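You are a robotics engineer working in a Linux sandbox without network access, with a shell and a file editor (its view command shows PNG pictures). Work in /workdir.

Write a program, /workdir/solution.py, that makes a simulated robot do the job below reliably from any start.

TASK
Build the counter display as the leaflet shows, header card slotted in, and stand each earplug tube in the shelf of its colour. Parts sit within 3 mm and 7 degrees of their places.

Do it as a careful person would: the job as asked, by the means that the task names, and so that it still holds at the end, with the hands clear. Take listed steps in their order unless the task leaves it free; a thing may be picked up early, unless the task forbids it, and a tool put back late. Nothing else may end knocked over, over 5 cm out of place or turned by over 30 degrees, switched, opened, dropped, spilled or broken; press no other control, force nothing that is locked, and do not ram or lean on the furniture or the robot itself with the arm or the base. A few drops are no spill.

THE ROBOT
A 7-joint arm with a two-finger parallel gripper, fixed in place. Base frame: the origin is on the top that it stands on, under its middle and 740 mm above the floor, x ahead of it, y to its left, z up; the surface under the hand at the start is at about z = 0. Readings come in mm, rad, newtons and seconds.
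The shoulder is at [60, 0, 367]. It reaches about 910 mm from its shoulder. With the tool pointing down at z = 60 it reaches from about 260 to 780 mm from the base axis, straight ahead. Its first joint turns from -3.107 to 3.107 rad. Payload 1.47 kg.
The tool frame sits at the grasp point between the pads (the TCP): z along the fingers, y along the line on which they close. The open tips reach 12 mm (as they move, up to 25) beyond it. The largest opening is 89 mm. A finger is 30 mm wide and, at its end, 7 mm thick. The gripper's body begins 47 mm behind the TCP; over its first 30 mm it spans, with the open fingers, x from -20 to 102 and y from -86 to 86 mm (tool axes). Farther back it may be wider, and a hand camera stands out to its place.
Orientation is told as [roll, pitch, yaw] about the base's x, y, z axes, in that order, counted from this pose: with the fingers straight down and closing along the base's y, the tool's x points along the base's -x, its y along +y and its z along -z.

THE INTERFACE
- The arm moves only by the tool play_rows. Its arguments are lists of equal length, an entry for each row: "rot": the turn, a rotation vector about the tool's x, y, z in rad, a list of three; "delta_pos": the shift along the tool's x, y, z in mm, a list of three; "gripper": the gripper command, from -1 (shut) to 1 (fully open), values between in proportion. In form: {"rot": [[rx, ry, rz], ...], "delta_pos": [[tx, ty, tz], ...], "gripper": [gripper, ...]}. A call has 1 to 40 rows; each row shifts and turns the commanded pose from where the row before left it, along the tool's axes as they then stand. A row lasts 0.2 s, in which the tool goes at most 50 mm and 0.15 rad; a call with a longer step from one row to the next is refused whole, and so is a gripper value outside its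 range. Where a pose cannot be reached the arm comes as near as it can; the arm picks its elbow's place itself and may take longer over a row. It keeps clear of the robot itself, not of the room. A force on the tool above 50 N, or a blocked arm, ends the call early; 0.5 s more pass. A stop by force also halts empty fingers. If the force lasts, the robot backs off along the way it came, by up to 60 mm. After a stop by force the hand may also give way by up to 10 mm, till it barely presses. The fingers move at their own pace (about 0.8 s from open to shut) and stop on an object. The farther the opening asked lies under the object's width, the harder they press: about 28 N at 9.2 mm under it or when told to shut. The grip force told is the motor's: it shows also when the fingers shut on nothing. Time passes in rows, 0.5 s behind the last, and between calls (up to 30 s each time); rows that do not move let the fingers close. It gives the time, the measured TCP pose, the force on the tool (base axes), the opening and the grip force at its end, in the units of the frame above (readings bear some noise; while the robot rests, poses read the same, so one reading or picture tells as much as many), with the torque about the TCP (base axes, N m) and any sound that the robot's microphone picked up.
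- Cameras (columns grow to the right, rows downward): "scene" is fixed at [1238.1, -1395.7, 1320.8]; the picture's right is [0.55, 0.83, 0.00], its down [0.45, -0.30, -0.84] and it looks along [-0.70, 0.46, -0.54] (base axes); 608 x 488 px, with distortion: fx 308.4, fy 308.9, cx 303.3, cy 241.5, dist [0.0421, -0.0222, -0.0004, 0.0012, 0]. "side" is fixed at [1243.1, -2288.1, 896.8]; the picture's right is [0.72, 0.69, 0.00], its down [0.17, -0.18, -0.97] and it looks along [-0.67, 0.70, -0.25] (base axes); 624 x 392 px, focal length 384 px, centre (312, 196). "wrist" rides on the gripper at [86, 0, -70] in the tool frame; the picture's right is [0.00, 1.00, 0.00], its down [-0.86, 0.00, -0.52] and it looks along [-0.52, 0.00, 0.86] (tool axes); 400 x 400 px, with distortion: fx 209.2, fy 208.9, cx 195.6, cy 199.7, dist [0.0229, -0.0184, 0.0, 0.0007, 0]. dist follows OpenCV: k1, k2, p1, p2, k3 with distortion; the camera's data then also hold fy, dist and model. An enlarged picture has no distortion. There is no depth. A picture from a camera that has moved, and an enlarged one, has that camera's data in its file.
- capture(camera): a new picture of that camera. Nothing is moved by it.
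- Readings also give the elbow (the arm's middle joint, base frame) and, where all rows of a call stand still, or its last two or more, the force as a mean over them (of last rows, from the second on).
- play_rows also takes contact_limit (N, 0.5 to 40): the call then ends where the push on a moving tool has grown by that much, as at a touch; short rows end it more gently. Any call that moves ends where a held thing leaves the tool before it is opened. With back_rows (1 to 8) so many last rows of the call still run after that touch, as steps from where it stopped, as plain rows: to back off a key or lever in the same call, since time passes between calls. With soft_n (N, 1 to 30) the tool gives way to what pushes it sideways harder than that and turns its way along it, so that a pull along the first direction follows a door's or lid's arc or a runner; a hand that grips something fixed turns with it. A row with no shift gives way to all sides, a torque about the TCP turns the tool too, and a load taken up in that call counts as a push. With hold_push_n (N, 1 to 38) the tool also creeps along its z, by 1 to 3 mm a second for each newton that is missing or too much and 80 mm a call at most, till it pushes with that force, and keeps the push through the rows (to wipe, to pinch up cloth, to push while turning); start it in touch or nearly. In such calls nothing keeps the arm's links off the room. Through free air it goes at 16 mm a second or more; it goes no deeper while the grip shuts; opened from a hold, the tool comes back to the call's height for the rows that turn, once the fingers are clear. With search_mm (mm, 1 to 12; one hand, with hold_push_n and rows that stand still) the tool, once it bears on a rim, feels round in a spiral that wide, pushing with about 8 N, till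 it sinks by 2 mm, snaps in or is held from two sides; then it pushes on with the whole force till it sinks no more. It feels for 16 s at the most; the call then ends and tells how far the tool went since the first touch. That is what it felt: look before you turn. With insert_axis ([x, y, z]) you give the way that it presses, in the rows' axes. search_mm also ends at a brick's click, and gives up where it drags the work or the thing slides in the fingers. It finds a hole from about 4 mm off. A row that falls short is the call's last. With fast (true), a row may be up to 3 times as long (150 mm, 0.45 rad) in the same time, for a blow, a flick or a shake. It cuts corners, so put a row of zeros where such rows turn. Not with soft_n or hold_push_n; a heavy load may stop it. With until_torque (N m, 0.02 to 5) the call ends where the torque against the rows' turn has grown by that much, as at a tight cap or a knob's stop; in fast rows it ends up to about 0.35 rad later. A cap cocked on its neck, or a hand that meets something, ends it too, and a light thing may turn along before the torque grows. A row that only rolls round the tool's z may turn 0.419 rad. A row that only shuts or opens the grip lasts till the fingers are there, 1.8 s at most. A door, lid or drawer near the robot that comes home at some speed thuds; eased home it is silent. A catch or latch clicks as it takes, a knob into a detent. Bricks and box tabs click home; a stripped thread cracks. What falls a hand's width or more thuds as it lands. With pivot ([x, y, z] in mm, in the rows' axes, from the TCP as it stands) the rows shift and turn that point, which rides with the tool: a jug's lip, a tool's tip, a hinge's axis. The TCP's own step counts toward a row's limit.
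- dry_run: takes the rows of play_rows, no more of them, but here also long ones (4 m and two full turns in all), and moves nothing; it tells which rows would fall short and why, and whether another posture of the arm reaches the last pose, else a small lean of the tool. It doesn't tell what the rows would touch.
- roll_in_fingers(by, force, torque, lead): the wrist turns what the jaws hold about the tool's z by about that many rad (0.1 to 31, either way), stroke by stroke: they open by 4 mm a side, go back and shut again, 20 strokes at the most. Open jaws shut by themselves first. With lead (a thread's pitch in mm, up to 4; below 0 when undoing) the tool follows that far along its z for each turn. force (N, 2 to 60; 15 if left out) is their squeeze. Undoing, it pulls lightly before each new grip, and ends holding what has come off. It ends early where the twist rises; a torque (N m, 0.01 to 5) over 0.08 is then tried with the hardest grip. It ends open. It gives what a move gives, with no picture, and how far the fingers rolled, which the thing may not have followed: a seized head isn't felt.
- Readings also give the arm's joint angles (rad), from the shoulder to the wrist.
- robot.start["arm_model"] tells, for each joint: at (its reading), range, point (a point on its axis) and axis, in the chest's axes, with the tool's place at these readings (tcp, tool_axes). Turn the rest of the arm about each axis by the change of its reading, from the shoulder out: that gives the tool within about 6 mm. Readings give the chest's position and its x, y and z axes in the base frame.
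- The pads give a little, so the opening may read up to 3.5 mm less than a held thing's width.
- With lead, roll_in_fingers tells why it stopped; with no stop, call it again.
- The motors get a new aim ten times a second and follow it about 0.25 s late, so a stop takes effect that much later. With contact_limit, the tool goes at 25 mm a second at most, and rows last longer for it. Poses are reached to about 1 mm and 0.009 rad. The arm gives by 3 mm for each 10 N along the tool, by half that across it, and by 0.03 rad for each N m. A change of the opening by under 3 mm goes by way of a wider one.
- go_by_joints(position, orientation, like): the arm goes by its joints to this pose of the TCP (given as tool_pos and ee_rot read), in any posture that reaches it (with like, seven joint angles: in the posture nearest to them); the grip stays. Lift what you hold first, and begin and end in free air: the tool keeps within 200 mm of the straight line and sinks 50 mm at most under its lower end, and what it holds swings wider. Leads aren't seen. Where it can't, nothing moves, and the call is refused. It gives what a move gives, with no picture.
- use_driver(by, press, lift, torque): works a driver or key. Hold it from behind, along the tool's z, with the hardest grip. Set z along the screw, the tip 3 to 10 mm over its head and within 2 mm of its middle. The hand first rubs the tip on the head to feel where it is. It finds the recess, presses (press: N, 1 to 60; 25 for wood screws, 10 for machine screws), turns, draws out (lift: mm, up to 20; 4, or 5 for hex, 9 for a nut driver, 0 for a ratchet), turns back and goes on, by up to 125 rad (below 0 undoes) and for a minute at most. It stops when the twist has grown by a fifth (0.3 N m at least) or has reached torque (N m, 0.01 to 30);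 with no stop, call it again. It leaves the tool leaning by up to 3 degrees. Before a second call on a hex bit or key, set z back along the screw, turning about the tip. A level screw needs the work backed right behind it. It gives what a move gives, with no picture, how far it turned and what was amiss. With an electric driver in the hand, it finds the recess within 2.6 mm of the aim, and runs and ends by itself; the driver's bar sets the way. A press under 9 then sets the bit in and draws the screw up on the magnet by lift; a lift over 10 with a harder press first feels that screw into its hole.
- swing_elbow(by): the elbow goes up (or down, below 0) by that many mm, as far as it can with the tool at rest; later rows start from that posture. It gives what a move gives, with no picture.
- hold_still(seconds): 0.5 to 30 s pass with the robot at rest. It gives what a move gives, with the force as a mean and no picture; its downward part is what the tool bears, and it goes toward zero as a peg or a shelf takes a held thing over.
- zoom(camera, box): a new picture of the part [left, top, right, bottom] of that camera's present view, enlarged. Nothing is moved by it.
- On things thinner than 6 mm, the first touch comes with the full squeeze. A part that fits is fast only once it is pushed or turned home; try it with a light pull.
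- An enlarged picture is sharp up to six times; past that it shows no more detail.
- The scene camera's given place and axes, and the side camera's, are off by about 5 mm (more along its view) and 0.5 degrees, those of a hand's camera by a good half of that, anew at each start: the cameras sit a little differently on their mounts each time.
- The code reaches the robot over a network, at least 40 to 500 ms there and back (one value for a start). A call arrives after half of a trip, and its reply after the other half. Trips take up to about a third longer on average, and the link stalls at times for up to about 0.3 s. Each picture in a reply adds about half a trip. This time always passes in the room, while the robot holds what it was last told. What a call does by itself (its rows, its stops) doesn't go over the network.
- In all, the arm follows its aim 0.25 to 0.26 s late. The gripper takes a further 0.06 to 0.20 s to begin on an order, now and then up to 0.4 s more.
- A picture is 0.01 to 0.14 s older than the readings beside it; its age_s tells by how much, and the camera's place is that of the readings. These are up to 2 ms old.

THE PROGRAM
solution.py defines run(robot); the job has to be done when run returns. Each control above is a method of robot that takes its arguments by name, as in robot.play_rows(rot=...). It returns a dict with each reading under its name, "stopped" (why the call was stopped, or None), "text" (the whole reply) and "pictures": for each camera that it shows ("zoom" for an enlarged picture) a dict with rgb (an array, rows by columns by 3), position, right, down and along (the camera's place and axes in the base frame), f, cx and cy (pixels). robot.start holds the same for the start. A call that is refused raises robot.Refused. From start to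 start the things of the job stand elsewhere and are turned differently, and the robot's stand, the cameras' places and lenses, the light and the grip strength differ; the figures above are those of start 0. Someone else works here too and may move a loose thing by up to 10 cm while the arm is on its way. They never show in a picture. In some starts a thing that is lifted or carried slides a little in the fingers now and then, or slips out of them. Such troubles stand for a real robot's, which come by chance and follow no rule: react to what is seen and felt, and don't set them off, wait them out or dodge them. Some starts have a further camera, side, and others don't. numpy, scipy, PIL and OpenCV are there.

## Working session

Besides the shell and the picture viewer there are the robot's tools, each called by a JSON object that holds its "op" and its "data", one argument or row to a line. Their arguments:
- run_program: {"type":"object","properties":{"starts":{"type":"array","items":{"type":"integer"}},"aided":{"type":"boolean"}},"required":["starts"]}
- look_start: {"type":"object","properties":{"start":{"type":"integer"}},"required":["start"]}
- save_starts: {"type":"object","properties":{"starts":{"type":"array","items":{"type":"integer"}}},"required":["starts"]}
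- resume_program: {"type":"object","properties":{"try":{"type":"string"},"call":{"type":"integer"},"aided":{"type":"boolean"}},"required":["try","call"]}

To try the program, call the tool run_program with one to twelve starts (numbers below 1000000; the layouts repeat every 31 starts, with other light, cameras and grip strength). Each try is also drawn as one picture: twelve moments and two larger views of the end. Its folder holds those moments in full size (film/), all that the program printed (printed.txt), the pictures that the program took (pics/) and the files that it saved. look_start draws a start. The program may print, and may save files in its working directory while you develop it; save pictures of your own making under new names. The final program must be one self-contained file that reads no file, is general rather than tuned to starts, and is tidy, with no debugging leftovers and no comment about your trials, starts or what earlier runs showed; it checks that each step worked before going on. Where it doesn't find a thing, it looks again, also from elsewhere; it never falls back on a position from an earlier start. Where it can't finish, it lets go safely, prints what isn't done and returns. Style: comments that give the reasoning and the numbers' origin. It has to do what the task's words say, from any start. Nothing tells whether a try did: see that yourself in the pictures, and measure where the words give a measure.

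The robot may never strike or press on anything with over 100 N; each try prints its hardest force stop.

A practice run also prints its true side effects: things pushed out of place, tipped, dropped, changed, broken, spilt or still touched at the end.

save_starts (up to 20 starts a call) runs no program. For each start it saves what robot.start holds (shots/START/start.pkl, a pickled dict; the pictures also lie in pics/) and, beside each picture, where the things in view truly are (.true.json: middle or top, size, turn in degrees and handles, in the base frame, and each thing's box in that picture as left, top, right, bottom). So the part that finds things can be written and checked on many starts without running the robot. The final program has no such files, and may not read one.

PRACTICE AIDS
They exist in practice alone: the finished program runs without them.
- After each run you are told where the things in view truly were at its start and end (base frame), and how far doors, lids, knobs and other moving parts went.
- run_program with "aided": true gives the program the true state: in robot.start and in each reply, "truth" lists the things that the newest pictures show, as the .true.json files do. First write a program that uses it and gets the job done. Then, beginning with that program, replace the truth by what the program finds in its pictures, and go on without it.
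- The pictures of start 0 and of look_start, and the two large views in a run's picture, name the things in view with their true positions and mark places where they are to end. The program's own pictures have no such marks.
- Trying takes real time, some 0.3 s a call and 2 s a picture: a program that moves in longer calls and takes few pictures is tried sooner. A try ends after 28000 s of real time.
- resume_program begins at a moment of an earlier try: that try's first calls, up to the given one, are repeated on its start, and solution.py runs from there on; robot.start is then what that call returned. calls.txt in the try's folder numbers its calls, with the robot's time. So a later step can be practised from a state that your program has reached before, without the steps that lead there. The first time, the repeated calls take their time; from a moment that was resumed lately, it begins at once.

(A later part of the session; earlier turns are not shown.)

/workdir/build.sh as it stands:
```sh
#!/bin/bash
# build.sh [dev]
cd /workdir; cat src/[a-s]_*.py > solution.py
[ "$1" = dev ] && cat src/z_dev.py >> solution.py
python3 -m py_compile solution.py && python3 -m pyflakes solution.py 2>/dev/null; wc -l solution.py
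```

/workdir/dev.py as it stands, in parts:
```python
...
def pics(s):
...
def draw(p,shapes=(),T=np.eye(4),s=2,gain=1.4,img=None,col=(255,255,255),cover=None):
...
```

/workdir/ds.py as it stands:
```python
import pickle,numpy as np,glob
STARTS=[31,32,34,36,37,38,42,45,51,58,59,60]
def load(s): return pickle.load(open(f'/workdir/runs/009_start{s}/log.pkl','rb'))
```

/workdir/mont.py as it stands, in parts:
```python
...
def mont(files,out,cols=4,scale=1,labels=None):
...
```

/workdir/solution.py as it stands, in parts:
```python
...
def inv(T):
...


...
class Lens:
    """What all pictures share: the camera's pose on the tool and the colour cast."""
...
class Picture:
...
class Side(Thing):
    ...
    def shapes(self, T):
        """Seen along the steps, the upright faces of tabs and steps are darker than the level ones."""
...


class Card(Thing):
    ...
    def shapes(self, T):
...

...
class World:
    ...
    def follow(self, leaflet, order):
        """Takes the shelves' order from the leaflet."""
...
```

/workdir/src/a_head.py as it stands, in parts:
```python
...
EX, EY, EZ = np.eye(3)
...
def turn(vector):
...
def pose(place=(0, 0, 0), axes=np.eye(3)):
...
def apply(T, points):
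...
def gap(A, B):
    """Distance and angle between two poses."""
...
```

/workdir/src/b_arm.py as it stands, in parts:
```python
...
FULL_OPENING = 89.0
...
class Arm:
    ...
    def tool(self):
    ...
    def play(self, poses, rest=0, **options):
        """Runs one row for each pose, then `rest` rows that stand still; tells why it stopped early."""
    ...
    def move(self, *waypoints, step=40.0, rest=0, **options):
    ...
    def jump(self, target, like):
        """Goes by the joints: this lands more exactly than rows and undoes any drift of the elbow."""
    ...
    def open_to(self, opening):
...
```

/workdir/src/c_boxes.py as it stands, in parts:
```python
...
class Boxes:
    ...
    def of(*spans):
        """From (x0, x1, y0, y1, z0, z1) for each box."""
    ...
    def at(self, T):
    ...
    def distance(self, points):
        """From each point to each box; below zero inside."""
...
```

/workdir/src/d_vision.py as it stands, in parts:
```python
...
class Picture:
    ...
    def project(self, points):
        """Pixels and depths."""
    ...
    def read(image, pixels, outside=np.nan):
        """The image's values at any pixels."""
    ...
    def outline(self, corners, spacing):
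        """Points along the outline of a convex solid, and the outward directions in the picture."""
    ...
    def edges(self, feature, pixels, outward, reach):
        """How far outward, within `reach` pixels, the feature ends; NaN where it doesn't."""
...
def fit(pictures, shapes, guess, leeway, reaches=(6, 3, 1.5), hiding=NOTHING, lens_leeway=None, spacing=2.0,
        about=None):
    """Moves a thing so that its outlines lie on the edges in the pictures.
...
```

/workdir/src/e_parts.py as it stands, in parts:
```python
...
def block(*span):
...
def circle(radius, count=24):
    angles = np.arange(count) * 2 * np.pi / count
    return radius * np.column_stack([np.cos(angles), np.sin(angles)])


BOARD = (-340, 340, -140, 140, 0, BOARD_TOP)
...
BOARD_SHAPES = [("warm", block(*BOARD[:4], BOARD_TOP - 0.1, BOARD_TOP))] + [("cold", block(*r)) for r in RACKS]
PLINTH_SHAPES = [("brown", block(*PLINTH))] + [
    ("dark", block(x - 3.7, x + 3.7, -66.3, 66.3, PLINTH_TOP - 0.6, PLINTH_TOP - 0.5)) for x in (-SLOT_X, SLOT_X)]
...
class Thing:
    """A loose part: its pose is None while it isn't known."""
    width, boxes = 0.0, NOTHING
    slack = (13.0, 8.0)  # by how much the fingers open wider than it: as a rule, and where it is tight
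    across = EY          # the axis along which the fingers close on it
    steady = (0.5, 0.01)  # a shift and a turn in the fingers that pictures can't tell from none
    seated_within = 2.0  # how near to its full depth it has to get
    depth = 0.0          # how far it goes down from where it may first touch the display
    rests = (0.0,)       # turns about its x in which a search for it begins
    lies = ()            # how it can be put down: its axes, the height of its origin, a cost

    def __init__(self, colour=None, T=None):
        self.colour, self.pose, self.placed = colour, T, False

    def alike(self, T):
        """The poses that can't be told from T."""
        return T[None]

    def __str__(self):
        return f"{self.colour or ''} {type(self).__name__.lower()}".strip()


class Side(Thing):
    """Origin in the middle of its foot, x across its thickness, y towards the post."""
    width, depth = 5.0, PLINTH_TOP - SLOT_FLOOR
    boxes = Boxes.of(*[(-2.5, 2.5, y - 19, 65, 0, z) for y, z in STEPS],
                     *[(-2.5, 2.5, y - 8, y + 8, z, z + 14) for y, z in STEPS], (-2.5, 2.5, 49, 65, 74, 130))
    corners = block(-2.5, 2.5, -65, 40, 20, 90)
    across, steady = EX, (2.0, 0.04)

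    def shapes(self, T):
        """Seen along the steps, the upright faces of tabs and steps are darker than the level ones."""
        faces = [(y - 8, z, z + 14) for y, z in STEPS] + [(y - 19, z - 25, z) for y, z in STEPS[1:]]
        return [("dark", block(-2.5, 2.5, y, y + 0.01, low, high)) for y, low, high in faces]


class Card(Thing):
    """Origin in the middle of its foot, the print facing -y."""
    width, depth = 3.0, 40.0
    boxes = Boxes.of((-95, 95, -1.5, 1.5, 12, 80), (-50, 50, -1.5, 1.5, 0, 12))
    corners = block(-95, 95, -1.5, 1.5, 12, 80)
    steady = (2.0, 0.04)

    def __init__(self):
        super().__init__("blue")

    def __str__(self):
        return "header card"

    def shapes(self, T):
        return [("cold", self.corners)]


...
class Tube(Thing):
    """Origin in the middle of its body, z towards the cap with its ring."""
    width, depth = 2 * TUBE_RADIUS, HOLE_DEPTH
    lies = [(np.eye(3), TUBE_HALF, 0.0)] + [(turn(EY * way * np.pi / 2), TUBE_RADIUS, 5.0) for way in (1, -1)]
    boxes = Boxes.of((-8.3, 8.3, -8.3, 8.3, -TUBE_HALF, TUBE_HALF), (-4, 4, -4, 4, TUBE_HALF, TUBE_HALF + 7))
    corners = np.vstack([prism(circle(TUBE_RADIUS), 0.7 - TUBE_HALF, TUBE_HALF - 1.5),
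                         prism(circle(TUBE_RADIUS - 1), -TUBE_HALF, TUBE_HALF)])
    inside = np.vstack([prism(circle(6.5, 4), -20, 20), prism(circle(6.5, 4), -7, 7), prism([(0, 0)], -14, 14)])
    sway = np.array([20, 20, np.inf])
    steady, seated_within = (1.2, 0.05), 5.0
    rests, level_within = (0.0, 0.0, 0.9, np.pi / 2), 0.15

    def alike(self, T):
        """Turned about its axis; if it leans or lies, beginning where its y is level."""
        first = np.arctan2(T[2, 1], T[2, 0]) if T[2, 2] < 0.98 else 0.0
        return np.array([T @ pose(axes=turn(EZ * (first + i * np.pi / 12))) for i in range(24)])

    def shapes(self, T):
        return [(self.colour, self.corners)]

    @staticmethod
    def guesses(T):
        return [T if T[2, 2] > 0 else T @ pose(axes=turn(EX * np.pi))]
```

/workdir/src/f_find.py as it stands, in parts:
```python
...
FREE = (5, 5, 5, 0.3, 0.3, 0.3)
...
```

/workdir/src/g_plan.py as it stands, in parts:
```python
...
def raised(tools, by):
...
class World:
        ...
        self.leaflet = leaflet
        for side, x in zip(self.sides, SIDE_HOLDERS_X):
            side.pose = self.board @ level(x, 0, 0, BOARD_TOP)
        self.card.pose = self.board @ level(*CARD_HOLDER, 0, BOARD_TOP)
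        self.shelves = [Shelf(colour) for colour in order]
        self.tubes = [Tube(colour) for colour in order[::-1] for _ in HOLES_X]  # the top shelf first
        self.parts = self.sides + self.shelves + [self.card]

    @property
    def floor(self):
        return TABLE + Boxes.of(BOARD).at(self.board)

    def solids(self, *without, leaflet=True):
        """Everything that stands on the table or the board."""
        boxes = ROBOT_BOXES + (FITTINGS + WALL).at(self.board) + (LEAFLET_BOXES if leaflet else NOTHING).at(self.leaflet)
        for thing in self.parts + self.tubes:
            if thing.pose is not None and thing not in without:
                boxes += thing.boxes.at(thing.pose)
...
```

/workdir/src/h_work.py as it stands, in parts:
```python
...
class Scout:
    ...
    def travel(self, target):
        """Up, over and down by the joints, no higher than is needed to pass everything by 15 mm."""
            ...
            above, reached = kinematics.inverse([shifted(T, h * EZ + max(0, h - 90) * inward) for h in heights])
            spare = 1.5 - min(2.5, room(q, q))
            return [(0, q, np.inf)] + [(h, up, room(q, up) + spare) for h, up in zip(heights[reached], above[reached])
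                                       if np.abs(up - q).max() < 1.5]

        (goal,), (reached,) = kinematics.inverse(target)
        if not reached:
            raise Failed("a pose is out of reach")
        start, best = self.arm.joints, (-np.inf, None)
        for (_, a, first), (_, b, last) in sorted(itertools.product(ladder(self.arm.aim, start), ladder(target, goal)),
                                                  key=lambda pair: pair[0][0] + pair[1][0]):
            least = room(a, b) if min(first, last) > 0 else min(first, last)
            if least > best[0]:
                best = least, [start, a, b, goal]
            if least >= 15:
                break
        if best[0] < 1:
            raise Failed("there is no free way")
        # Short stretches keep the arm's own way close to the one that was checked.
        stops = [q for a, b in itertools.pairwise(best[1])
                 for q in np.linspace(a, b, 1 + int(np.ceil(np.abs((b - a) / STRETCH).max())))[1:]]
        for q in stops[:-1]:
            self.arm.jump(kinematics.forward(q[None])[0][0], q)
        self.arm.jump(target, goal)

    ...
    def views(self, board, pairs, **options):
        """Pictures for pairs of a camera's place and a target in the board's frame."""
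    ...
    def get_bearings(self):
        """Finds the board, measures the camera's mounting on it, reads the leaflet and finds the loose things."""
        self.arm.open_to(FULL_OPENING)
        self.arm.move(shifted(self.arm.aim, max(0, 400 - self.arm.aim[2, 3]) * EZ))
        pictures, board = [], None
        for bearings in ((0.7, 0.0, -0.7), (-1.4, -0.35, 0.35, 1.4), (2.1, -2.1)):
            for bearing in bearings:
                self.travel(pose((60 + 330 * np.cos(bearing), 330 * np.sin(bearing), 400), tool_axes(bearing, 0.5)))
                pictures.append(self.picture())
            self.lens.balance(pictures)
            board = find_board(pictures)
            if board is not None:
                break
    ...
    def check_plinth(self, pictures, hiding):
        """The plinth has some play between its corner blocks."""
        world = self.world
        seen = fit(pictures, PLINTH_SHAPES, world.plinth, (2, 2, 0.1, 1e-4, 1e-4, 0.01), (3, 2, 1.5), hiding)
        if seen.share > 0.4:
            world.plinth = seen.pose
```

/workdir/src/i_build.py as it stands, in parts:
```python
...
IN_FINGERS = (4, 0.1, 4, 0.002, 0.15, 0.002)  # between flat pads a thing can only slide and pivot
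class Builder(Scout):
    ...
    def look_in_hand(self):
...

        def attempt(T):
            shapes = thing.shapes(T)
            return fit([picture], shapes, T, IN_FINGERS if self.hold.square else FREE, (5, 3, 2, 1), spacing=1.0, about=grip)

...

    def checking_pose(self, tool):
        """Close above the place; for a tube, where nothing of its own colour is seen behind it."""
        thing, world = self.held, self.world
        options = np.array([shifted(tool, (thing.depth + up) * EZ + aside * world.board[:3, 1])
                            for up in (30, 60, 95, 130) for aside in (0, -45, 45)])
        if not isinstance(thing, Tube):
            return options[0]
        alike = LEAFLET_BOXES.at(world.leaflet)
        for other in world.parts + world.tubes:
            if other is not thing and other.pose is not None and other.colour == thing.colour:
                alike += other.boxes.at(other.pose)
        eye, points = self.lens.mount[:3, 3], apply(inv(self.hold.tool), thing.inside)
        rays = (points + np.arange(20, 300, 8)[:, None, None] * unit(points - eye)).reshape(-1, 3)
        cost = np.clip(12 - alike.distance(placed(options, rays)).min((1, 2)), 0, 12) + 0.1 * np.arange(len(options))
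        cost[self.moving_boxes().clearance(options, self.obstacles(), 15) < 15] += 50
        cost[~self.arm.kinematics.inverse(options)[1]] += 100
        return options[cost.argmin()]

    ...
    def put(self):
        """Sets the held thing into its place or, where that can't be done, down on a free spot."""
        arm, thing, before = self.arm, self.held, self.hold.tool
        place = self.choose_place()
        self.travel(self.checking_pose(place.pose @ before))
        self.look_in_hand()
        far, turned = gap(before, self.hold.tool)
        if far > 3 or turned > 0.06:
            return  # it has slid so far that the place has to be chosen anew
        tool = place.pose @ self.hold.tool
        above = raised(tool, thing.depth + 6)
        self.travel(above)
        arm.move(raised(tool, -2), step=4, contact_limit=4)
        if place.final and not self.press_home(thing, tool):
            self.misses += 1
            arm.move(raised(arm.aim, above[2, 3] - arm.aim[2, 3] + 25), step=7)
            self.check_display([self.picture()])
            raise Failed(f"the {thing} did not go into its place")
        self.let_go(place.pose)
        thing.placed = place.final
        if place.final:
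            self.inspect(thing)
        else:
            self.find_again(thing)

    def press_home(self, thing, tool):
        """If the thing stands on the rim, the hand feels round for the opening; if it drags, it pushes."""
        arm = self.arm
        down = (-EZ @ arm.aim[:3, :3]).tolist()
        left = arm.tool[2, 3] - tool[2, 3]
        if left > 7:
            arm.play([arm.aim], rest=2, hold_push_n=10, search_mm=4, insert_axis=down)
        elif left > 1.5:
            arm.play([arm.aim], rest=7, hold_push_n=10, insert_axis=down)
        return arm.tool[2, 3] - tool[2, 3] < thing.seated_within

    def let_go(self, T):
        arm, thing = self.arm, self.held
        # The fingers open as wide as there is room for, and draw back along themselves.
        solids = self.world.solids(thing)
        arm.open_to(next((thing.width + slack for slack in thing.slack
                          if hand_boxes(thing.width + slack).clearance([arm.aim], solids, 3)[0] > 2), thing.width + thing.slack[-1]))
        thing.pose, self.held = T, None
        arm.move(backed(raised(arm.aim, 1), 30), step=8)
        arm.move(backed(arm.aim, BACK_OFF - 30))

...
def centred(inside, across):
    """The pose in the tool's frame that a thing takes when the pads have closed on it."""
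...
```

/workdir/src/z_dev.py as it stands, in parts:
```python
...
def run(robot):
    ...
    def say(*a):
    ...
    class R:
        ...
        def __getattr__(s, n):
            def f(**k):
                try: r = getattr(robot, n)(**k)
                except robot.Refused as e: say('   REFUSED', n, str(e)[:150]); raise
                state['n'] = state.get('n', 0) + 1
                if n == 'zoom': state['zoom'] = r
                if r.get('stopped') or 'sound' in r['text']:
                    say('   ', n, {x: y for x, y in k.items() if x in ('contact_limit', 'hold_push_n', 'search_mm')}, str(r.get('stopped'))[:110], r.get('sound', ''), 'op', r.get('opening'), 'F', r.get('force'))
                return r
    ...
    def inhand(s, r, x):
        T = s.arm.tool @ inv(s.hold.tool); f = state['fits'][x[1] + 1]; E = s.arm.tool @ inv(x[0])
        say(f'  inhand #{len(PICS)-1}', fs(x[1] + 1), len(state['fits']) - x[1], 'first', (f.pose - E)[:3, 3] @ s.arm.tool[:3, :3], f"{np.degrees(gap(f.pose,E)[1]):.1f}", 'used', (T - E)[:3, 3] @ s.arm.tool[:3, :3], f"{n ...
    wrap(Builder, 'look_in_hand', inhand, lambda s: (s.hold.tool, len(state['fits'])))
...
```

```bash
cd /workdir && sed 's/  */ /g' runs/012_start105/log.txt | cut -c1-210 | head -135
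```

```text
 62 LOCATE 11 red shelf [225.3 30.3 18.5] tilt0 yaw0; green shelf [225.1 100.1 18.5] tilt0 yaw0; blue shelf [225.3 -39.8 18.5] tilt0 yaw0; blue tube [ 242.6 -155. 23.5] tilt0 yaw-40; blue tube [ 356.9 -137.2 23
 62 PICK side [-170. 0. 11.] tilt0 yaw-0 tool [-170. 17. 92.] tilt9v yaw-90 cost 0.1 open 18.0 
 86 picked 4.6
 86 PUT side final [75.2 0.2 16.1] tilt0 yaw-0 tool [75.2 18.9 97. ] tilt9v yaw-90
 92 inhand #15 19/90 34 first [ 0.4 0.4 -4.7] 0.9 used [0. 0. 0.] 0.0 [err [ 0.4 -0.3 -0.4] tilt 0/0]
 94 play_rows {'contact_limit': 4} stopped in row 4: the force on the tool changed by as much as was asked; the commanded pose now lies on the ro op 5.4 F [0.4, -0.8, -1.3]
 113 home True 8.7 [ 1.8 -2.1 -1.5]
 121 sits #16 side True [75.2 0.2 16.1] tilt0 yaw-0 [err [-0.8 2.1 0.1] tilt 0/0] plinth [ 0.6 -2.7 0.1]
 121 PICK side [-250. 0. 11.] tilt0 yaw-0 tool [-250. 17. 92.] tilt9v yaw-90 cost 0.5 open 18.0 
 136 picked 4.6
 136 PUT side final [-74.4 -3. 16.1] tilt0 yaw0 tool [-74.5 13.8 97.7] tilt9v yaw-90
 140 inhand #17 45/88 34 first [ 1.7 -0.1 -5.6] 1.0 used [ 1.8 -0.1 -1.3] 0.3 [err [-0.5 -0.9 0.8] tilt 0/0]
 142 play_rows {'contact_limit': 4} stopped in row 5: the force on the tool changed by as much as was asked; the commanded pose now lies on the ro op 4.6 F [-0.6, 0.6, 0.2]
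 144 home True 1.0 [ 0.2 -0.4 1. ]
 152 sits #18 side True [-74.4 -3. 16.1] tilt0 yaw0 [err [-0.4 0. 0.1] tilt 0/0] plinth [ 1.2 -3. 0.1]
 152 PICK red shelf [225.3 30.3 18.5] tilt0 yaw0 tool [225.3 30.3 38.4] tilt0v yaw0 cost 0.0 open 47.0 
 163 again #19 281/289 [ 0.8 -4.1 0. ] [err [ 0.2 0. -0.5] tilt 0/0]
 163 picked NO
 163 PICK red shelf [226.1 26.2 18.6] tilt0 yaw-0 tool [226.2 26.2 38.5] tilt0v yaw-0 cost 0.0 open 47.0 
 172 again #20 280/288 [ 0.2 -0. 0.4] [err [ 0.3 0. -0.1] tilt 0/0]
 178 picked 34.1
 178 PUT red shelf final [ 1.3 -49. 47.6] tilt0 yaw-180 tool [ 0.8 -49. 66.9] tilt0v yaw-180
 185 inhand #21 433/462 2 first [-0.3 -0.1 -0.1] 0.4 used [0. 0. 0.] 0.0 [err [-0.7 -0.6 0.3] tilt 0/0]
 188 play_rows {'contact_limit': 4} stopped in row 6: the force on the tool changed by as much as was asked; the commanded pose now lies on the ro op 34.1 F [0.0, 0.3, 0.8]
 190 home True -0.6 [ 0.9 0.2 -0.6]
 199 sits #22 red shelf True [ 1.1 -50. 47.6] tilt0 yaw-180 [err [ 0.1 -1. 0.6] tilt 0/0] plinth [ 1.2 -3.3 0.1]
 199 PICK green shelf [225.1 100.1 18.5] tilt0 yaw0 tool [225.1 100.1 38.4] tilt0v yaw0 cost 0.0 open 47.0 
 214 again #23 283/290 [ 1.3 -3.5 0. ] [err [ 0.5 0.3 -0.5] tilt 0/0]
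 214 picked NO
 214 PICK green shelf [226.4 96.5 18.5] tilt0 yaw-0 tool [226.4 96.5 38.5] tilt0v yaw-0 cost 0.0 open 47.0 
 223 again #24 282/289 [ 0.2 -0.2 0.3] [err [ 0.7 0.1 -0.1] tilt 0/0]
 231 !!!! Trying again: the fingers did not get hold of the green shelf.
 259 LOCATE 8 green shelf [227.1 3.9 18.5] tilt0 yaw-3; blue shelf [225.9 -43.8 18.3] tilt4 yaw-0; blue tube [ 242.7 -154.5 23.5] tilt0 yaw47; blue tube [ 357.1 -137.3 23.5] tilt0 yaw-117; blue tube [-136.8 -23
 259 PICK green shelf [227.1 3.9 18.5] tilt0 yaw-3 tool [201.5 5.1 46.4] tilt9v yaw177 cost 2.6 open 42.0 
 276 again #33 257/261 [-1. -0.4 -0. ] [err [-0.9 -0.7 -0.5] tilt 0/0]
 282 picked 34.3
 282 PUT green shelf final [ 1.3 -11.3 72.6] tilt0 yaw-180 tool [-24.1 -11.4 100.9] tilt9v yaw-180
 287 inhand #34 396/454 2 first [-0.5 -0. -0.4] 0.3 used [0. 0. 0.] 0.0 [err [-0.6 -0.4 0.3] tilt 0/0]
 290 play_rows {'contact_limit': 4} stopped in row 4: the force on the tool changed by as much as was asked; the commanded pose now lies on the ro op 34.3 F [0.1, -0.4, 0.4]
 308 home False 12.9 [ 0.3 -0.6 12.5]
 311 !!!! Trying again: the green shelf did not go into its place.
 311 PUT green shelf final [ 1.3 -11.3 72.6] tilt0 yaw-180 tool [-24.1 -11.4 100.9] tilt9v yaw-180
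 314 inhand #36 405/452 2 first [-0.7 -0.1 -0.4] 0.1 used [-0.7 -0.1 -0.4] 0.1 [err [-0. -0.1 0.8] tilt 0/0]
 316 play_rows {'contact_limit': 4} stopped in row 6: the force on the tool changed by as much as was asked; the commanded pose now lies on the ro op 34.3 F [0.9, -0.8, 0.5]
 318 home True -0.9 [-0.8 0.7 -0.9]
 329 sits #37 green shelf True [ 0.9 -11.2 72.6] tilt0 yaw-180 [err [-0.1 -1.2 0.6] tilt 0/0] plinth [ 1.1 -2. 0.1]
 357 LOCATE 8 blue shelf [225.1 -43.8 18.5] tilt0 yaw180; blue tube [ 242.4 -154.7 23.5] tilt0 yaw-171; blue tube [ 356.5 -137. 23.5] tilt0 yaw-21; blue tube [-137.1 -23.7 34.5] tilt0 yaw65; green tube [ -87.2 
 357 PICK blue shelf [225.1 -43.8 18.5] tilt0 yaw180 tool [225.1 -43.8 38.4] tilt0v yaw180 cost 0.0 open 47.0 
 371 again #46 287/289 [-0.2 -0.4 0. ] [err [-0. -0.4 -0.5] tilt 0/0]
 376 picked 34.2
 376 PUT blue shelf final [ 1.1 28. 97.6] tilt0 yaw-0 tool [ 2.4 28. 117.4] tilt0v yaw-0
 385 inhand #47 440/452 2 first [-0.2 0. -0.4] 0.1 used [-0.2 0. -0.4] 0.1 [err [0.7 0.2 0.6] tilt 0/1]
 388 play_rows {'contact_limit': 4} stopped in row 4: the force on the tool changed by as much as was asked; the commanded pose now lies on the ro op 34.2 F [0.4, -0.1, 0.1]
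 389 play_rows {'hold_push_n': 10, 'search_mm': 4} stopped in row 3: it sank and bears again, or is held from two sides; the commanded pose is now the measured o op 34.2 F [-0.6, -0.7, 0.5]
 392 home True 10.4 [ 2.4 0.3 -1. ]
 400 sits #48 blue shelf True [ 1.5 27.1 97.6] tilt0 yaw-0 [err [ 0.6 -0.9 0.6] tilt 0/0] plinth [ 1.3 -2.9 0.1]
 400 PICK header card [-210. 112. 11.] tilt0 yaw-0 tool [-210. 112. 91.] tilt0v yaw-0 cost 0.0 open 16.0 
 417 picked 2.7
 417 PUT header card final [ 1.2 54.1 94.1] tilt0 yaw0 tool [ 1.2 54.1 174.1] tilt0v yaw0
 422 inhand #49 82/166 34 first [1.3 0. 1.4] 0.6 used [0. 0. 0.] 0.0 [err [-1.7 -0.1 -0.2] tilt 0/0]
 424 play_rows {'contact_limit': 4} stopped in row 12: the force on the tool changed by as much as was asked; the commanded pose now lies on the r op 2.7 F [0.9, -0.7, 1.3]
 427 home True -0.0 [-0.9 1.2 -0. ]
 435 sits #50 header card True [ 1.2 54.1 94.1] tilt0 yaw0 [err [-0.7 -0.9 0.1] tilt 0/0] plinth [ 0.9 -3. 0.1]
 435 PICK blue tube [ 242.4 -154.7 23.5] tilt0 yaw-171 tool [ 242.4 -154.7 48. ] tilt0v yaw-96 cost 0.0 open 31.0 
 444 again #51 48/49 [-0.1 -0.6 -0. ] [err [ 0.3 -0.5 -0. ] tilt 0/0]
 450 picked 17.4
 450 PUT blue tube final [-38.8 27.3 116.6] tilt0 yaw-90 tool [-38.8 27.8 142.4] tilt0v yaw-90
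 455 inhand #52 41/70 34 first [ 0.3 0.2 -0.4] 2.5 used [0. 0. 0.] 0.0 [err [-0.4 -0.2 -0.5] tilt 0/1]
 457 play_rows {'contact_limit': 4} stopped in row 5: the force on the tool changed by as much as was asked; the commanded pose now lies on the ro op 17.4 F [0.8, -1.0, 0.3]
 459 home True -0.4 [ 0.9 0.6 -0.4]
 468 sits #53 blue tube True [-38.8 27.3 116.6] tilt0 yaw-90 [err [-0.7 -0.7 0.1] tilt 0/0] plinth [ 0.9 -3.3 0.1]
 468 PICK blue tube [ 356.5 -137. 23.5] tilt0 yaw-21 tool [ 356.5 -137. 48. ] tilt0v yaw-96 cost 0.0 open 31.0 
 478 again #54 49/50 [-0.3 -0.1 -0. ] [err [ 0.1 -0.4 -0. ] tilt 0/0]
 484 picked 18.2
 484 PUT blue tube final [ 41.4 26.7 116.6] tilt0 yaw-90 tool [ 41.4 27.9 141.7] tilt0v yaw-90
 489 inhand #55 47/91 34 first [-1. -0.2 0.7] 0.3 used [-1. -0.2 0.7] 0.3 [err [ 0.7 1.1 -0.4] tilt 0/0]
 492 play_rows {'contact_limit': 4} stopped in row 4: the force on the tool changed by as much as was asked; the commanded pose now lies on the ro op 18.2 F [0.6, 0.2, -0.6]
 511 home True 9.1 [ 1.2 -0.4 -1.3]
 520 sits #56 blue tube True [ 41.4 26.7 116.6] tilt0 yaw-90 [err [-0.5 1.6 0.1] tilt 0/0] plinth [ 0.8 -3.7 0.1]
 520 PICK blue tube [-137.1 -23.7 34.5] tilt0 yaw65 tool [-137.1 -23.7 59. ] tilt0v yaw5 cost 0.5 open 31.0 
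 527 !!!! Trying again: the blue tube is no longer where it was seen.
 560 LOCATE 8 blue tube [-137. -23.7 34.5] tilt0 yaw30; green tube [ -87.3 -172.2 23.5] tilt0 yaw-178; green tube [ 314.5 -182.2 23.5] tilt0 yaw-72; green tube [281.3 165.6 23.5] tilt0 yaw-107; red tube [-311.4
 560 PICK blue tube [-137. -23.7 34.5] tilt0 yaw30 tool [-137. -23.7 59. ] tilt0v yaw180 cost 0.6 open 31.0 
 568 again #66 30/50 [ 0.5 -0.3 -0. ] [err [-0.4 0. -0. ] tilt 0/0]
 573 picked 17.9
 573 PUT blue tube final [ 1.5 24.9 116.6] tilt0 yaw90 tool [ 1.6 25.6 140.7] tilt0v yaw90
 578 inhand #67 58/98 34 first [-3.3 0.1 2.8] 2.6 used [-5.2 0.1 4.6] 5.4 [err [ 0.6 -6. -4.8] tilt 5/0]
 578 PUT blue tube final [ 1.5 24.9 116.6] tilt0 yaw-90 tool [ 1.7 16.2 144.6] tilt5v yaw-90
 585 inhand #68 48/90 34 first [ 1.9 0. -1.2] 2.6 used [ 1.9 0. -1.2] 2.6 [err [ 0.3 3.5 -2.6] tilt 3/6]
 585 PUT blue tube final [ 1.5 24.9 116.6] tilt0 yaw-90 tool [ 1.7 19.4 143.9] tilt3v yaw-90
 587 inhand #69 56/88 34 first [ 0.9 -0.2 -0.7] 0.4 used [ 0.9 -0.2 -0.7] 0.4 [err [-0.6 2.7 -2.3] tilt 0/3]
 589 play_rows {'contact_limit': 4} stopped in row 5: the force on the tool changed by as much as was asked; the commanded pose now lies on the ro op 17.6 F [-0.1, 0.5, 0.3]
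 609 home True 7.4 [ 3. 6. -3.4]
 618 sits #70 blue tube True [ 1.5 24.9 116.6] tilt0 yaw-90 [err [-0.4 -3.2 0.1] tilt 0/0] plinth [ 0.8 -4.5 0.1]
 618 PICK green tube [ -87.3 -172.2 23.5] tilt0 yaw-178 tool [ -84.9 -171.5 48. ] tilt11v yaw17 cost 0.7 open 31.0 
 628 again #71 53/55 [ 0.7 0.5 -0. ] [err [ 0.3 0.3 -0. ] tilt 0/0]
 633 picked 17.3
 633 PUT green tube final [ 41.2 -12.4 91.6] tilt0 yaw90 tool [ 41.2 -9.7 116.5] tilt12v yaw90
 637 inhand #72 62/66 2 first [-1.5 -0.1 0.5] 0.5 used [0. 0. 0.] 0.0 [err [0.1 0.8 0.2] tilt 0/0]
 639 play_rows {'contact_limit': 4} stopped in row 5: the force on the tool changed by as much as was asked; the commanded pose now lies on the ro op 17.3 F [-0.3, -0.4, 0.3]
 641 home True -0.2 [ 0.5 1.1 -0.2]
 653 sits #73 green tube True [ 41.2 -12.4 91.6] tilt0 yaw90 [err [-0.8 -0.5 0.1] tilt 0/0] plinth [ 0.5 -4.3 0.1]
 653 PICK green tube [ 314.5 -182.2 23.5] tilt0 yaw-72 tool [ 314.5 -182.2 48. ] tilt0v yaw-72 cost 0.1 open 31.0 
 667 again #74 35/50 [-0.2 -0. -0. ] [err [ 0.3 -0.5 -0. ] tilt 0/0]
 673 picked 18.2
 673 PUT green tube final [-38.9 -12.1 91.6] tilt0 yaw-91 tool [-38.9 -12.3 115.4] tilt0v yaw-91
 679 inhand #75 72/92 2 first [-2.3 -0.2 1.7] 1.2 used [-2.3 -0.2 1.7] 1.2 [err [ 0.5 2.3 -2.2] tilt 1/1]
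 679 PUT green tube final [-38.9 -12.1 91.6] tilt0 yaw-91 tool [-39.1 -15.1 117. ] tilt1v yaw-91
 680 inhand #76 73/93 2 first [-1.3 -0. 1.4] 1.3 used [-1.3 -0. 1.4] 1.3 [err [ 0.4 3.7 -3.1] tilt 1/1]
 683 play_rows {'contact_limit': 4} stopped in row 5: the force on the tool changed by as much as was asked; the commanded pose now lies on the ro op 18.2 F [0.2, 0.7, -0.3]
 686 home True 6.8 [ 1.4 1.3 -3.2]
 695 sits #77 green tube True [-38.9 -12.1 91.6] tilt0 yaw-91 [err [0.2 0.9 0.1] tilt 0/0] plinth [ 0.9 -5. 0.1]
 695 PICK green tube [281.3 165.6 23.5] tilt0 yaw-107 tool [281.3 165.6 48. ] tilt0v yaw133 cost 0.5 open 31.0 
 707 again #78 39/50 [-0.2 -0.8 -0. ] [err [ 0.3 -0.4 -0. ] tilt 0/0]
 715 picked 17.9
 715 PUT green tube final [ 1.6 -14.3 91.6] tilt0 yaw-90 tool [ 1.6 -14.9 117.3] tilt0v yaw-90
 722 inhand #79 76/109 34 first [-2.7 0.4 2.3] 2.1 used [-2.7 0.4 2.3] 2.1 [err [-0.8 2.4 -2.2] tilt 2/0]
 722 PUT green tube final [ 1.6 -14.3 91.6] tilt0 yaw-90 tool [ 1.9 -18.6 119.4] tilt2v yaw-90
 724 inhand #80 85/99 2 first [-3.1 -0.3 3.2] 4.5 used [-3.1 -0.3 3.2] 4.5 [err [ 0. 7. -5.5] tilt 4/2]
 724 PUT green tube final [ 1.6 -14.3 91.6] tilt0 yaw-90 tool [ 1.7 -24.2 121.8] tilt7v yaw-90
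 726 inhand #81 86/88 2 first [-0.8 0.1 0.8] 1.3 used [0. 0. 0.] 0.0 [err [-0.5 6.7 -4.6] tilt 0/6]
 729 play_rows {'contact_limit': 4} stopped in row 5: the force on the tool changed by as much as was asked; the commanded pose now lies on the ro op 17.9 F [0.4, 0.0, 0.1]
 732 home False 6.8 [1. 0.4 6.4]
 735 !!!! Trying again: the green tube did not go into its place.
 735 PUT green tube final [ 1.6 -14.3 91.6] tilt0 yaw-90 tool [ 1.7 -24.2 121.8] tilt7v yaw-90
 738 inhand #83 86/90 2 first [-0.1 0.1 0. ] 3.9 used [-0.1 0.1 0. ] 3.9 [err [-0.3 7.8 -4.7] tilt 4/4]
 738 PUT green tube final [ 1.6 -14.3 91.6] tilt0 yaw-90 tool [ 1.8 -26.4 121. ] tilt10v yaw-90
 740 inhand #84 74/84 2 first [ 0.4 -0.2 -0.3] 0.5 used [0. 0. 0.] 0.0 [err [-0.4 7.8 -4.7] tilt 0/8]
 742 play_rows {'contact_limit': 4} stopped in row 5: the force on the tool changed by as much as was asked; the commanded pose now lies on the ro op 17.9 F [0.3, 0.4, 1.3]
 761 home False 7.4 [ 1. -0.6 6.1]
 764 !!!! Trying again: the green tube did not go into its place.
 764 PUT green tube final [ 1.6 -14.3 91.6] tilt0 yaw-90 tool [ 1.8 -26.4 121. ] tilt10v yaw-90
 766 inhand #86 74/79 2 first [ 3.7 -0.2 -3.8] 6.2 used [ 3.7 -0.2 -3.8] 6.2 [err [-0.6 4.1 -1.8] tilt 6/2]
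 766 PUT green tube final [ 1.6 -14.3 91.6] tilt0 yaw-90 tool [ 1.7 -24.9 117. ] tilt17v yaw-90
 769 inhand #87 30/75 34 first [ 1.1 -0. -1.1] 0.9 used [0. 0. 0.] 0.0 [err [-0.5 4. -0.9] tilt 0/5]
```

```bash
cd /workdir && tail -1 runs/012_start105/log.txt; ls -l --time-style=full-iso runs/009_start*/printed.txt runs/008_start*/printed.txt runs/012_start105/{solution.py,printed.txt} runs/009_start31/solution.py | awk '{print $7,$9}' | cut -c1-8,19-; head -3 runs/012_start105/calls.txt | cut -c1-200; ls runs/012_start105/pics | sed 's/[0-9]*_//' | sort | uniq -c; awk '{print $2,$3,$4}' runs/012_start105/calls.txt | sed 's/[0-9.]//g' | sort | uniq -c
cat >> dev.py <<'E'
class RL:
    def __init__(s,run):
        s.L=pickle.load(open(glob.glob(f'/workdir/runs/{run}*/pics.pkl')[0],'rb'))
    def pic(s,i):
        d=s.L[i];l=Lens.__new__(Lens);l.mount=l.nominal=d['mount'];l.cast=d['cast']
        p=Picture(d['data'],l,d['tool'],d['opening']);p.raw=d['data']['rgb'];return p
    def world(s,i):
        b,pl,lf,th=s.L[i]['world'];w=World(None,b);w.follow(lf,[t[1] for t in th[2:5]]);w.plinth=pl
        for t,x in zip(w.parts+w.tubes,th): t.pose,t.placed=x[2],x[3]
        return w
    def held(s,i):
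        w=s.world(i);d=s.L[i];return (w.parts+w.tubes)[d['held']],d['tool']@inv(d['hold'])
E
python3 -c "
from dev import *
r=RL('012');ims=[]
for i in (15,17,49,52,55,67,72,75):
    t,T=r.held(i);ims.append(draw(r.pic(i),t.shapes(T),T,1,2.0))
for i in (53,57,66,70):
    ims.append(draw(r.pic(i),s=1,gain=1.5))
mont(ims,'v/a.png',4,0.9)
"
```

```text
   921 cpu 90 calls 633 pics 108
19:51:22 runs/008_start15/printed.txt
19:51:26 runs/008_start35/printed.txt
19:51:00 runs/008_start4/printed.txt
19:51:02 runs/008_start43/printed.txt
19:51:35 runs/008_start46/printed.txt
19:51:35 runs/008_start54/printed.txt
19:52:08 runs/008_start66/printed.txt
19:51:31 runs/008_start74/printed.txt
19:57:09 runs/009_start31/printed.txt
19:57:09 runs/009_start31/solution.py
19:57:19 runs/009_start32/printed.txt
19:56:41 runs/009_start34/printed.txt
19:56:23 runs/009_start36/printed.txt
19:56:48 runs/009_start37/printed.txt
19:57:58 runs/009_start38/printed.txt
19:57:33 runs/009_start42/printed.txt
19:56:21 runs/009_start45/printed.txt
19:57:08 runs/009_start51/printed.txt
19:55:59 runs/009_start58/printed.txt
19:57:07 runs/009_start59/printed.txt
19:56:00 runs/009_start60/printed.txt
23:24:21 runs/012_start105/printed.txt
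23:07:26 runs/012_start105/solution.py
1 1.2 s play_rows
2 2.1 s play_rows
3 4.1 s go_by_joints
      1 scene.json
      1 scene.png
      1 side.json
      1 side.png
      1 wrist.json
      1 wrist.png
    108 zoom.json
    108 zoom.png
    235  s go_by_joints
    290  s play_rows
    108  s zoom
```

View /workdir/v/a.png

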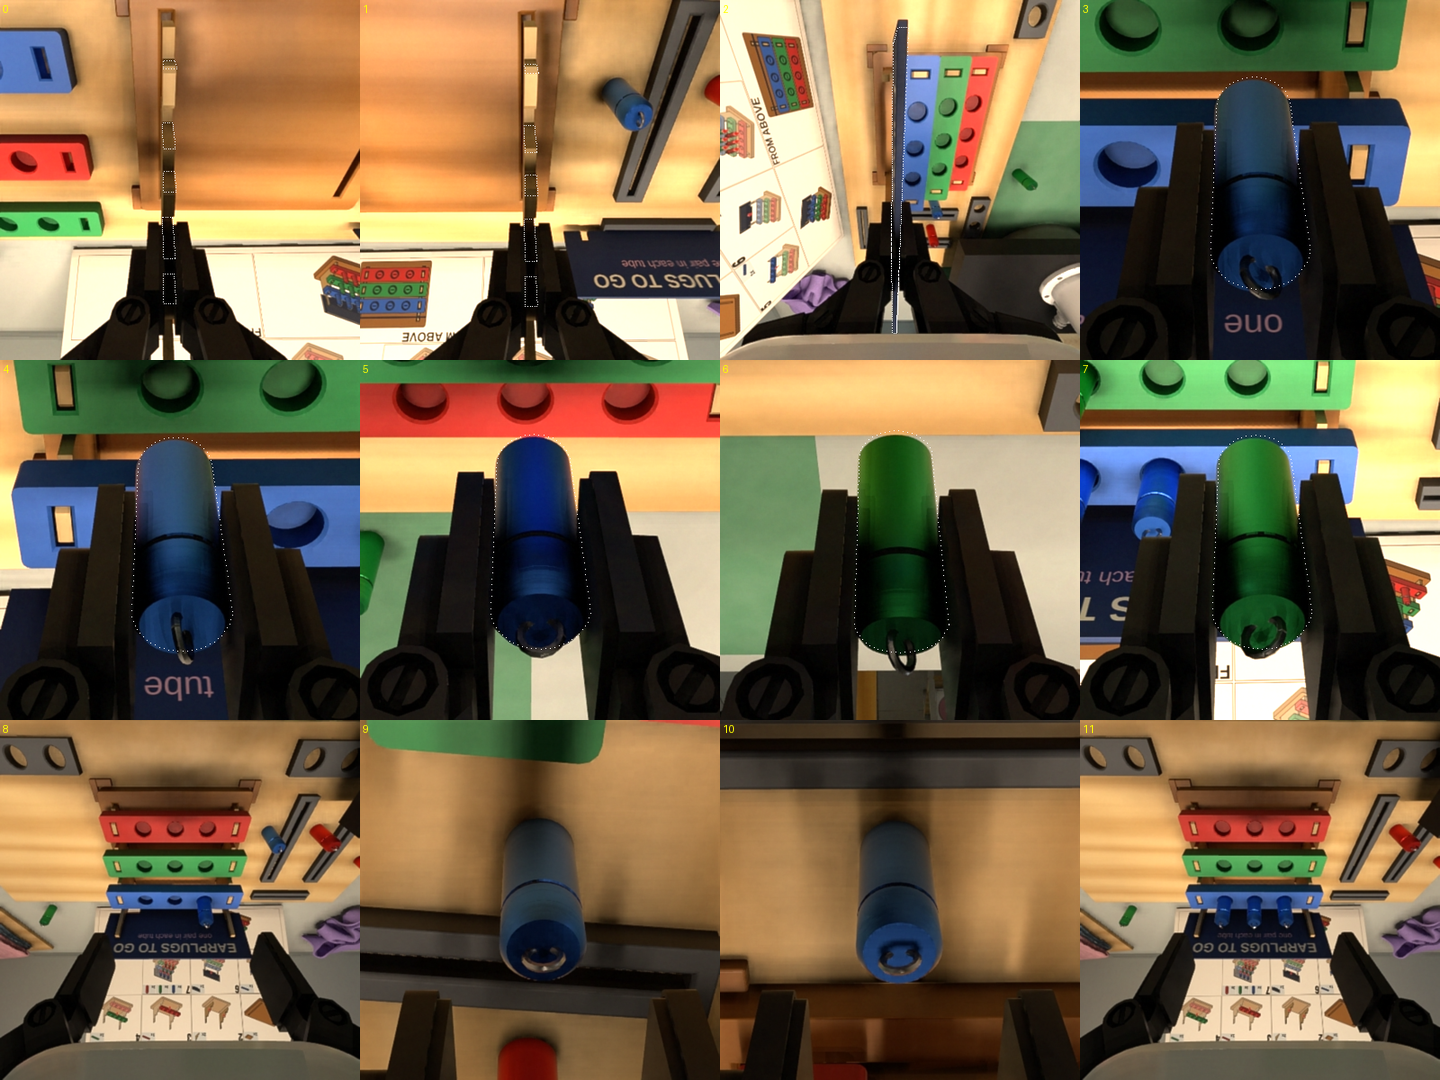

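```bash
cd /workdir && python3 - <<'E'
s=open('src/i_build.py').read()
a=s.index("        def attempt(T):");b=s.index("    def checking_pose")
s=s[:a]+'''        def attempt(T, leeway, reaches=(5, 3, 2, 1)):
            return fit([picture], thing.shapes(T), T, leeway, reaches, spacing=1.0, about=grip)

        # The old pose stands unless another one explains clearly more of the edges.
        still = attempt(expected, np.multiply(IN_FINGERS, 0.02), (1.5, 1))
        if still.share > 0.85:
            return
        guesses = [grip @ pose((0, 0, slide), turn(EY * pivot)) @ inv(grip) @ expected
                   for slide in (0, 7) for pivot in (0, 0.12, -0.12, 0.25, -0.25, 0.45, -0.45, 0.7, -0.7)]
        if not self.hold.square:
            guesses.append(self.arm.tool @ centred(inv(self.hold.tool), thing.across))
        best = max((attempt(T, IN_FINGERS if self.hold.square else FREE) for T in guesses),
                   key=lambda seen: seen.share * np.sqrt(seen.found))
        if best.share > max(0.5, still.share + 0.2) and isinstance(thing, (Shelf, Tube)):
            self.hold = self.hold._replace(tool=inv(best.pose) @ self.arm.tool)

'''+s[b:]
s=s.replace('''        above = raised(tool, thing.depth + 6)
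        self.travel(above)
        arm.move(raised(tool, -2), step=4, contact_limit=4)
''','''        above = raised(tool, thing.depth + 22)
        self.travel(above)
        arm.move(raised(tool, -2), step=5, contact_limit=4)
''').replace("arm.move(raised(arm.aim, above[2, 3] - arm.aim[2, 3] + 25), step=7)","arm.move(raised(arm.aim, max(0, above[2, 3] - arm.aim[2, 3])), step=7)")
s=s.replace("for up in (30, 60, 95, 130)","for up in (22, 60, 95, 130)")
a=s.index('        """If the thing stands on the rim');b=s.index("    def let_go")
s=s[:a]+'''        """A push takes it over the chamfers.  Only if it stays on the rim does the hand feel round for
        the opening: a search inside the opening would drag the board about."""
        arm = self.arm
        down = (-EZ @ arm.aim[:3, :3]).tolist()

        def left():
            return arm.tool[2, 3] - tool[2, 3]

        for _ in range(3):
            before = left()
            if before < 1.2:
                break
            arm.play([arm.aim], rest=5, hold_push_n=12, insert_axis=down)
            arm.play([], rest=1)
            if before - left() < 4.5:
                break
        if left() > 7:
            arm.play([arm.aim], rest=2, hold_push_n=10, search_mm=3, insert_axis=down)
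        return left() < thing.seated_within

'''+s[b:]
s=s.replace("        self.arm.open_to(FULL_OPENING)\n        pictures = self.views(world.board, [((0, -160, 270), (0, 0, 70))],\n                              around=apply(world.board, block(-100, 100, -85, 70, 11, 175)))",
"        self.arm.open_to(FULL_OPENING)\n        pictures = self.views(world.board, [((0, -160, 280), (0, 0, 70))],\n                              around=apply(world.board, np.vstack([block(-150, 150, -130, 0, 11, 20), (0, 57, 150)])))")
open('src/i_build.py','w').write(s)

s=open('src/h_work.py').read()
a=s.index('        """The plinth has some play')
s=s[:a]+'''        """The board can slide on the table, and the plinth has some play between its corner blocks."""
        world, leeway = self.world, (3, 3, 0.1, 1e-4, 1e-4, 0.01)
        board = fit(pictures, BOARD_SHAPES, world.board, leeway, (5, 3, 1.5), hiding)
        plinth = fit(pictures, PLINTH_SHAPES, world.plinth, leeway, (5, 3, 1.5), hiding)
        world.shift(board.pose if board.share > 0.5 and gap(board.pose, world.board)[0] > 1 else world.board,
                    plinth.pose if plinth.share > 0.4 else world.plinth)


'''
s=s.replace("        for q in stops[:-1]:\n","        if gap(target, self.arm.tool) < (0.2, 0) and np.abs(goal - start).max() < 0.002:\n            return\n        for q in stops[:-1]:\n") if 0 else s
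s=s.replace('''        start, best = self.arm.joints, (-np.inf, None)
''','''        start, best = self.arm.joints, (-np.inf, None)
        if np.abs(goal - start).max() < 0.02:
            return self.arm.jump(target, goal)
''')
open('src/h_work.py','w').write(s)

s=open('src/g_plan.py').read()
s=s.replace('''    @property
    def floor(self):''','''    def shift(self, board, plinth):
        """What stands on the board or the plinth goes along with it."""
        on_board = Boxes.of(BOARD).at(self.board)
        for thing in self.parts + self.tubes:
            if thing.placed:
                thing.pose = plinth @ inv(self.plinth) @ thing.pose
            elif thing.pose is not None and on_board.distance(thing.pose[:3, 3] * [1, 1, 0])[0] <= 0.5:
                thing.pose = board @ inv(self.board) @ thing.pose
        self.board, self.plinth = board, plinth

    @property
    def floor(self):''')
open('src/g_plan.py','w').write(s)
s=open('src/e_parts.py').read()
s=s.replace("    steady = (0.5, 0.01)  # a shift and a turn in the fingers that pictures can't tell from none\n","")
s=s.replace("    across, steady = EX, (2.0, 0.04)\n","    across, seated_within = EX, 7.0\n").replace("    steady = (2.0, 0.04)\n","    seated_within = 7.0\n").replace("    steady, seated_within = (1.2, 0.05), 5.0\n","    seated_within = 7.0\n")
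open('src/e_parts.py','w').write(s)
s=open('src/z_dev.py').read()
s=s.replace('''T = s.arm.tool @ inv(s.hold.tool); f = state['fits'][x[1] + 1]; E = s.arm.tool @ inv(x[0])''','''T = s.arm.tool @ inv(s.hold.tool); E = s.arm.tool @ inv(x[0])''')
s=s.replace('''len(state['fits']) - x[1], 'first', (f.pose - E)[:3, 3] @ s.arm.tool[:3, :3], f"{np.degrees(gap(f.pose,E)[1]):.1f}", ''','''len(state['fits']) - x[1], ''')
s=s.replace("                if r.get('stopped') or 'sound' in r['text']:","                if 'hold_push_n' in k: say('    push' + 'search' * ('search_mm' in k), str(r['stopped'])[17:50], 'z', round(r['tool_pos'][2] - state['z'], 1), 'F', r['force'])\n                elif (r.get('stopped') and 'as was asked' not in r['stopped']) or 'sound' in r['text']:")
s=s.replace("                return r\n            return f","                if 'tool_pos' in r: state['z'] = r['tool_pos'][2]\n                return r\n            return f")
open('src/z_dev.py','w').write(s)
E
python3 -c "
from dev import *
r=RL('012')
for i in (52,55,67,72,75,79):
    t,T=r.held(i);p=r.pic(i)
    pts,out=p.outline(apply(T,t.corners),1.0);px,d=p.project(pts);l=apply(inv(T),pts)
    o=[]
    for nm in (t.colour,):
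        f=p.edges(nm,px,out,1.5*p.f/d.mean())*d/p.f
        side=(np.abs(out[:,0])>.9)&(l[:,2]<-3)
        o.append([np.nanmedian(f[side&(out[:,0]>0)]),np.nanmedian(f[side&(out[:,0]<0)]),np.nanmedian(f[out[:,1]<-.8]),np.nanmedian(f[out[:,1]>.8])])
    print(i,np.array(o))
" 2>/dev/null
```

```text
52 [[-0.9  -0.05 -0.64  0.18]]
55 [[-1.58 -0.59 -0.56  0.93]]
67 [[-1.03 -0.98 -0.55 -0.25]]
72 [[-0.27  0.15 -0.9   0.56]]
75 [[-0.91 -0.21 -0.71  0.29]]
79 [[-0.47 -0.6  -0.28  0.17]]
```

```bash
cd /workdir && sed -i 's/prism(circle(TUBE_RADIUS), 0.7 - TUBE_HALF, TUBE_HALF - 1.5),/prism(circle(TUBE_RADIUS - 0.3), 0.9 - TUBE_HALF, TUBE_HALF - 1.0),/; s/prism(circle(TUBE_RADIUS - 1), -TUBE_HALF, TUBE_HALF)/prism(circle(TUBE_RADIUS - 1.2), -TUBE_HALF, TUBE_HALF)/' src/e_parts.py && ./build.sh dev && cat > summ.py <<'E'
import sys,glob,re
# summ.py RUN : one block of anomalies per start
for d in sorted(glob.glob(f'/workdir/runs/{sys.argv[1]}*')):
    try: L=open(d+'/log.txt').read().split('\n')
    except Exception: print(d,'no log');continue
    s=int(d.split('start')[1]);o=[]
    for l in L:
        l=re.sub(' +',' ',l.strip())
        if '!!!!' in l: o.append(l.replace('!!!! ','').replace('Trying again: ','').replace('the ','')[:90])
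        elif 'REFUSED' in l or 'Error' in l or 'play_rows' in l or 'go_by' in l: o.append(l[:110])
    print(f'{s} (L{s%31})',f"srch{sum('pushsearch' in l for l in L)}",' | '.join(o),L[-2].strip()[-28:])
E
```

```text
1610 solution.py
```

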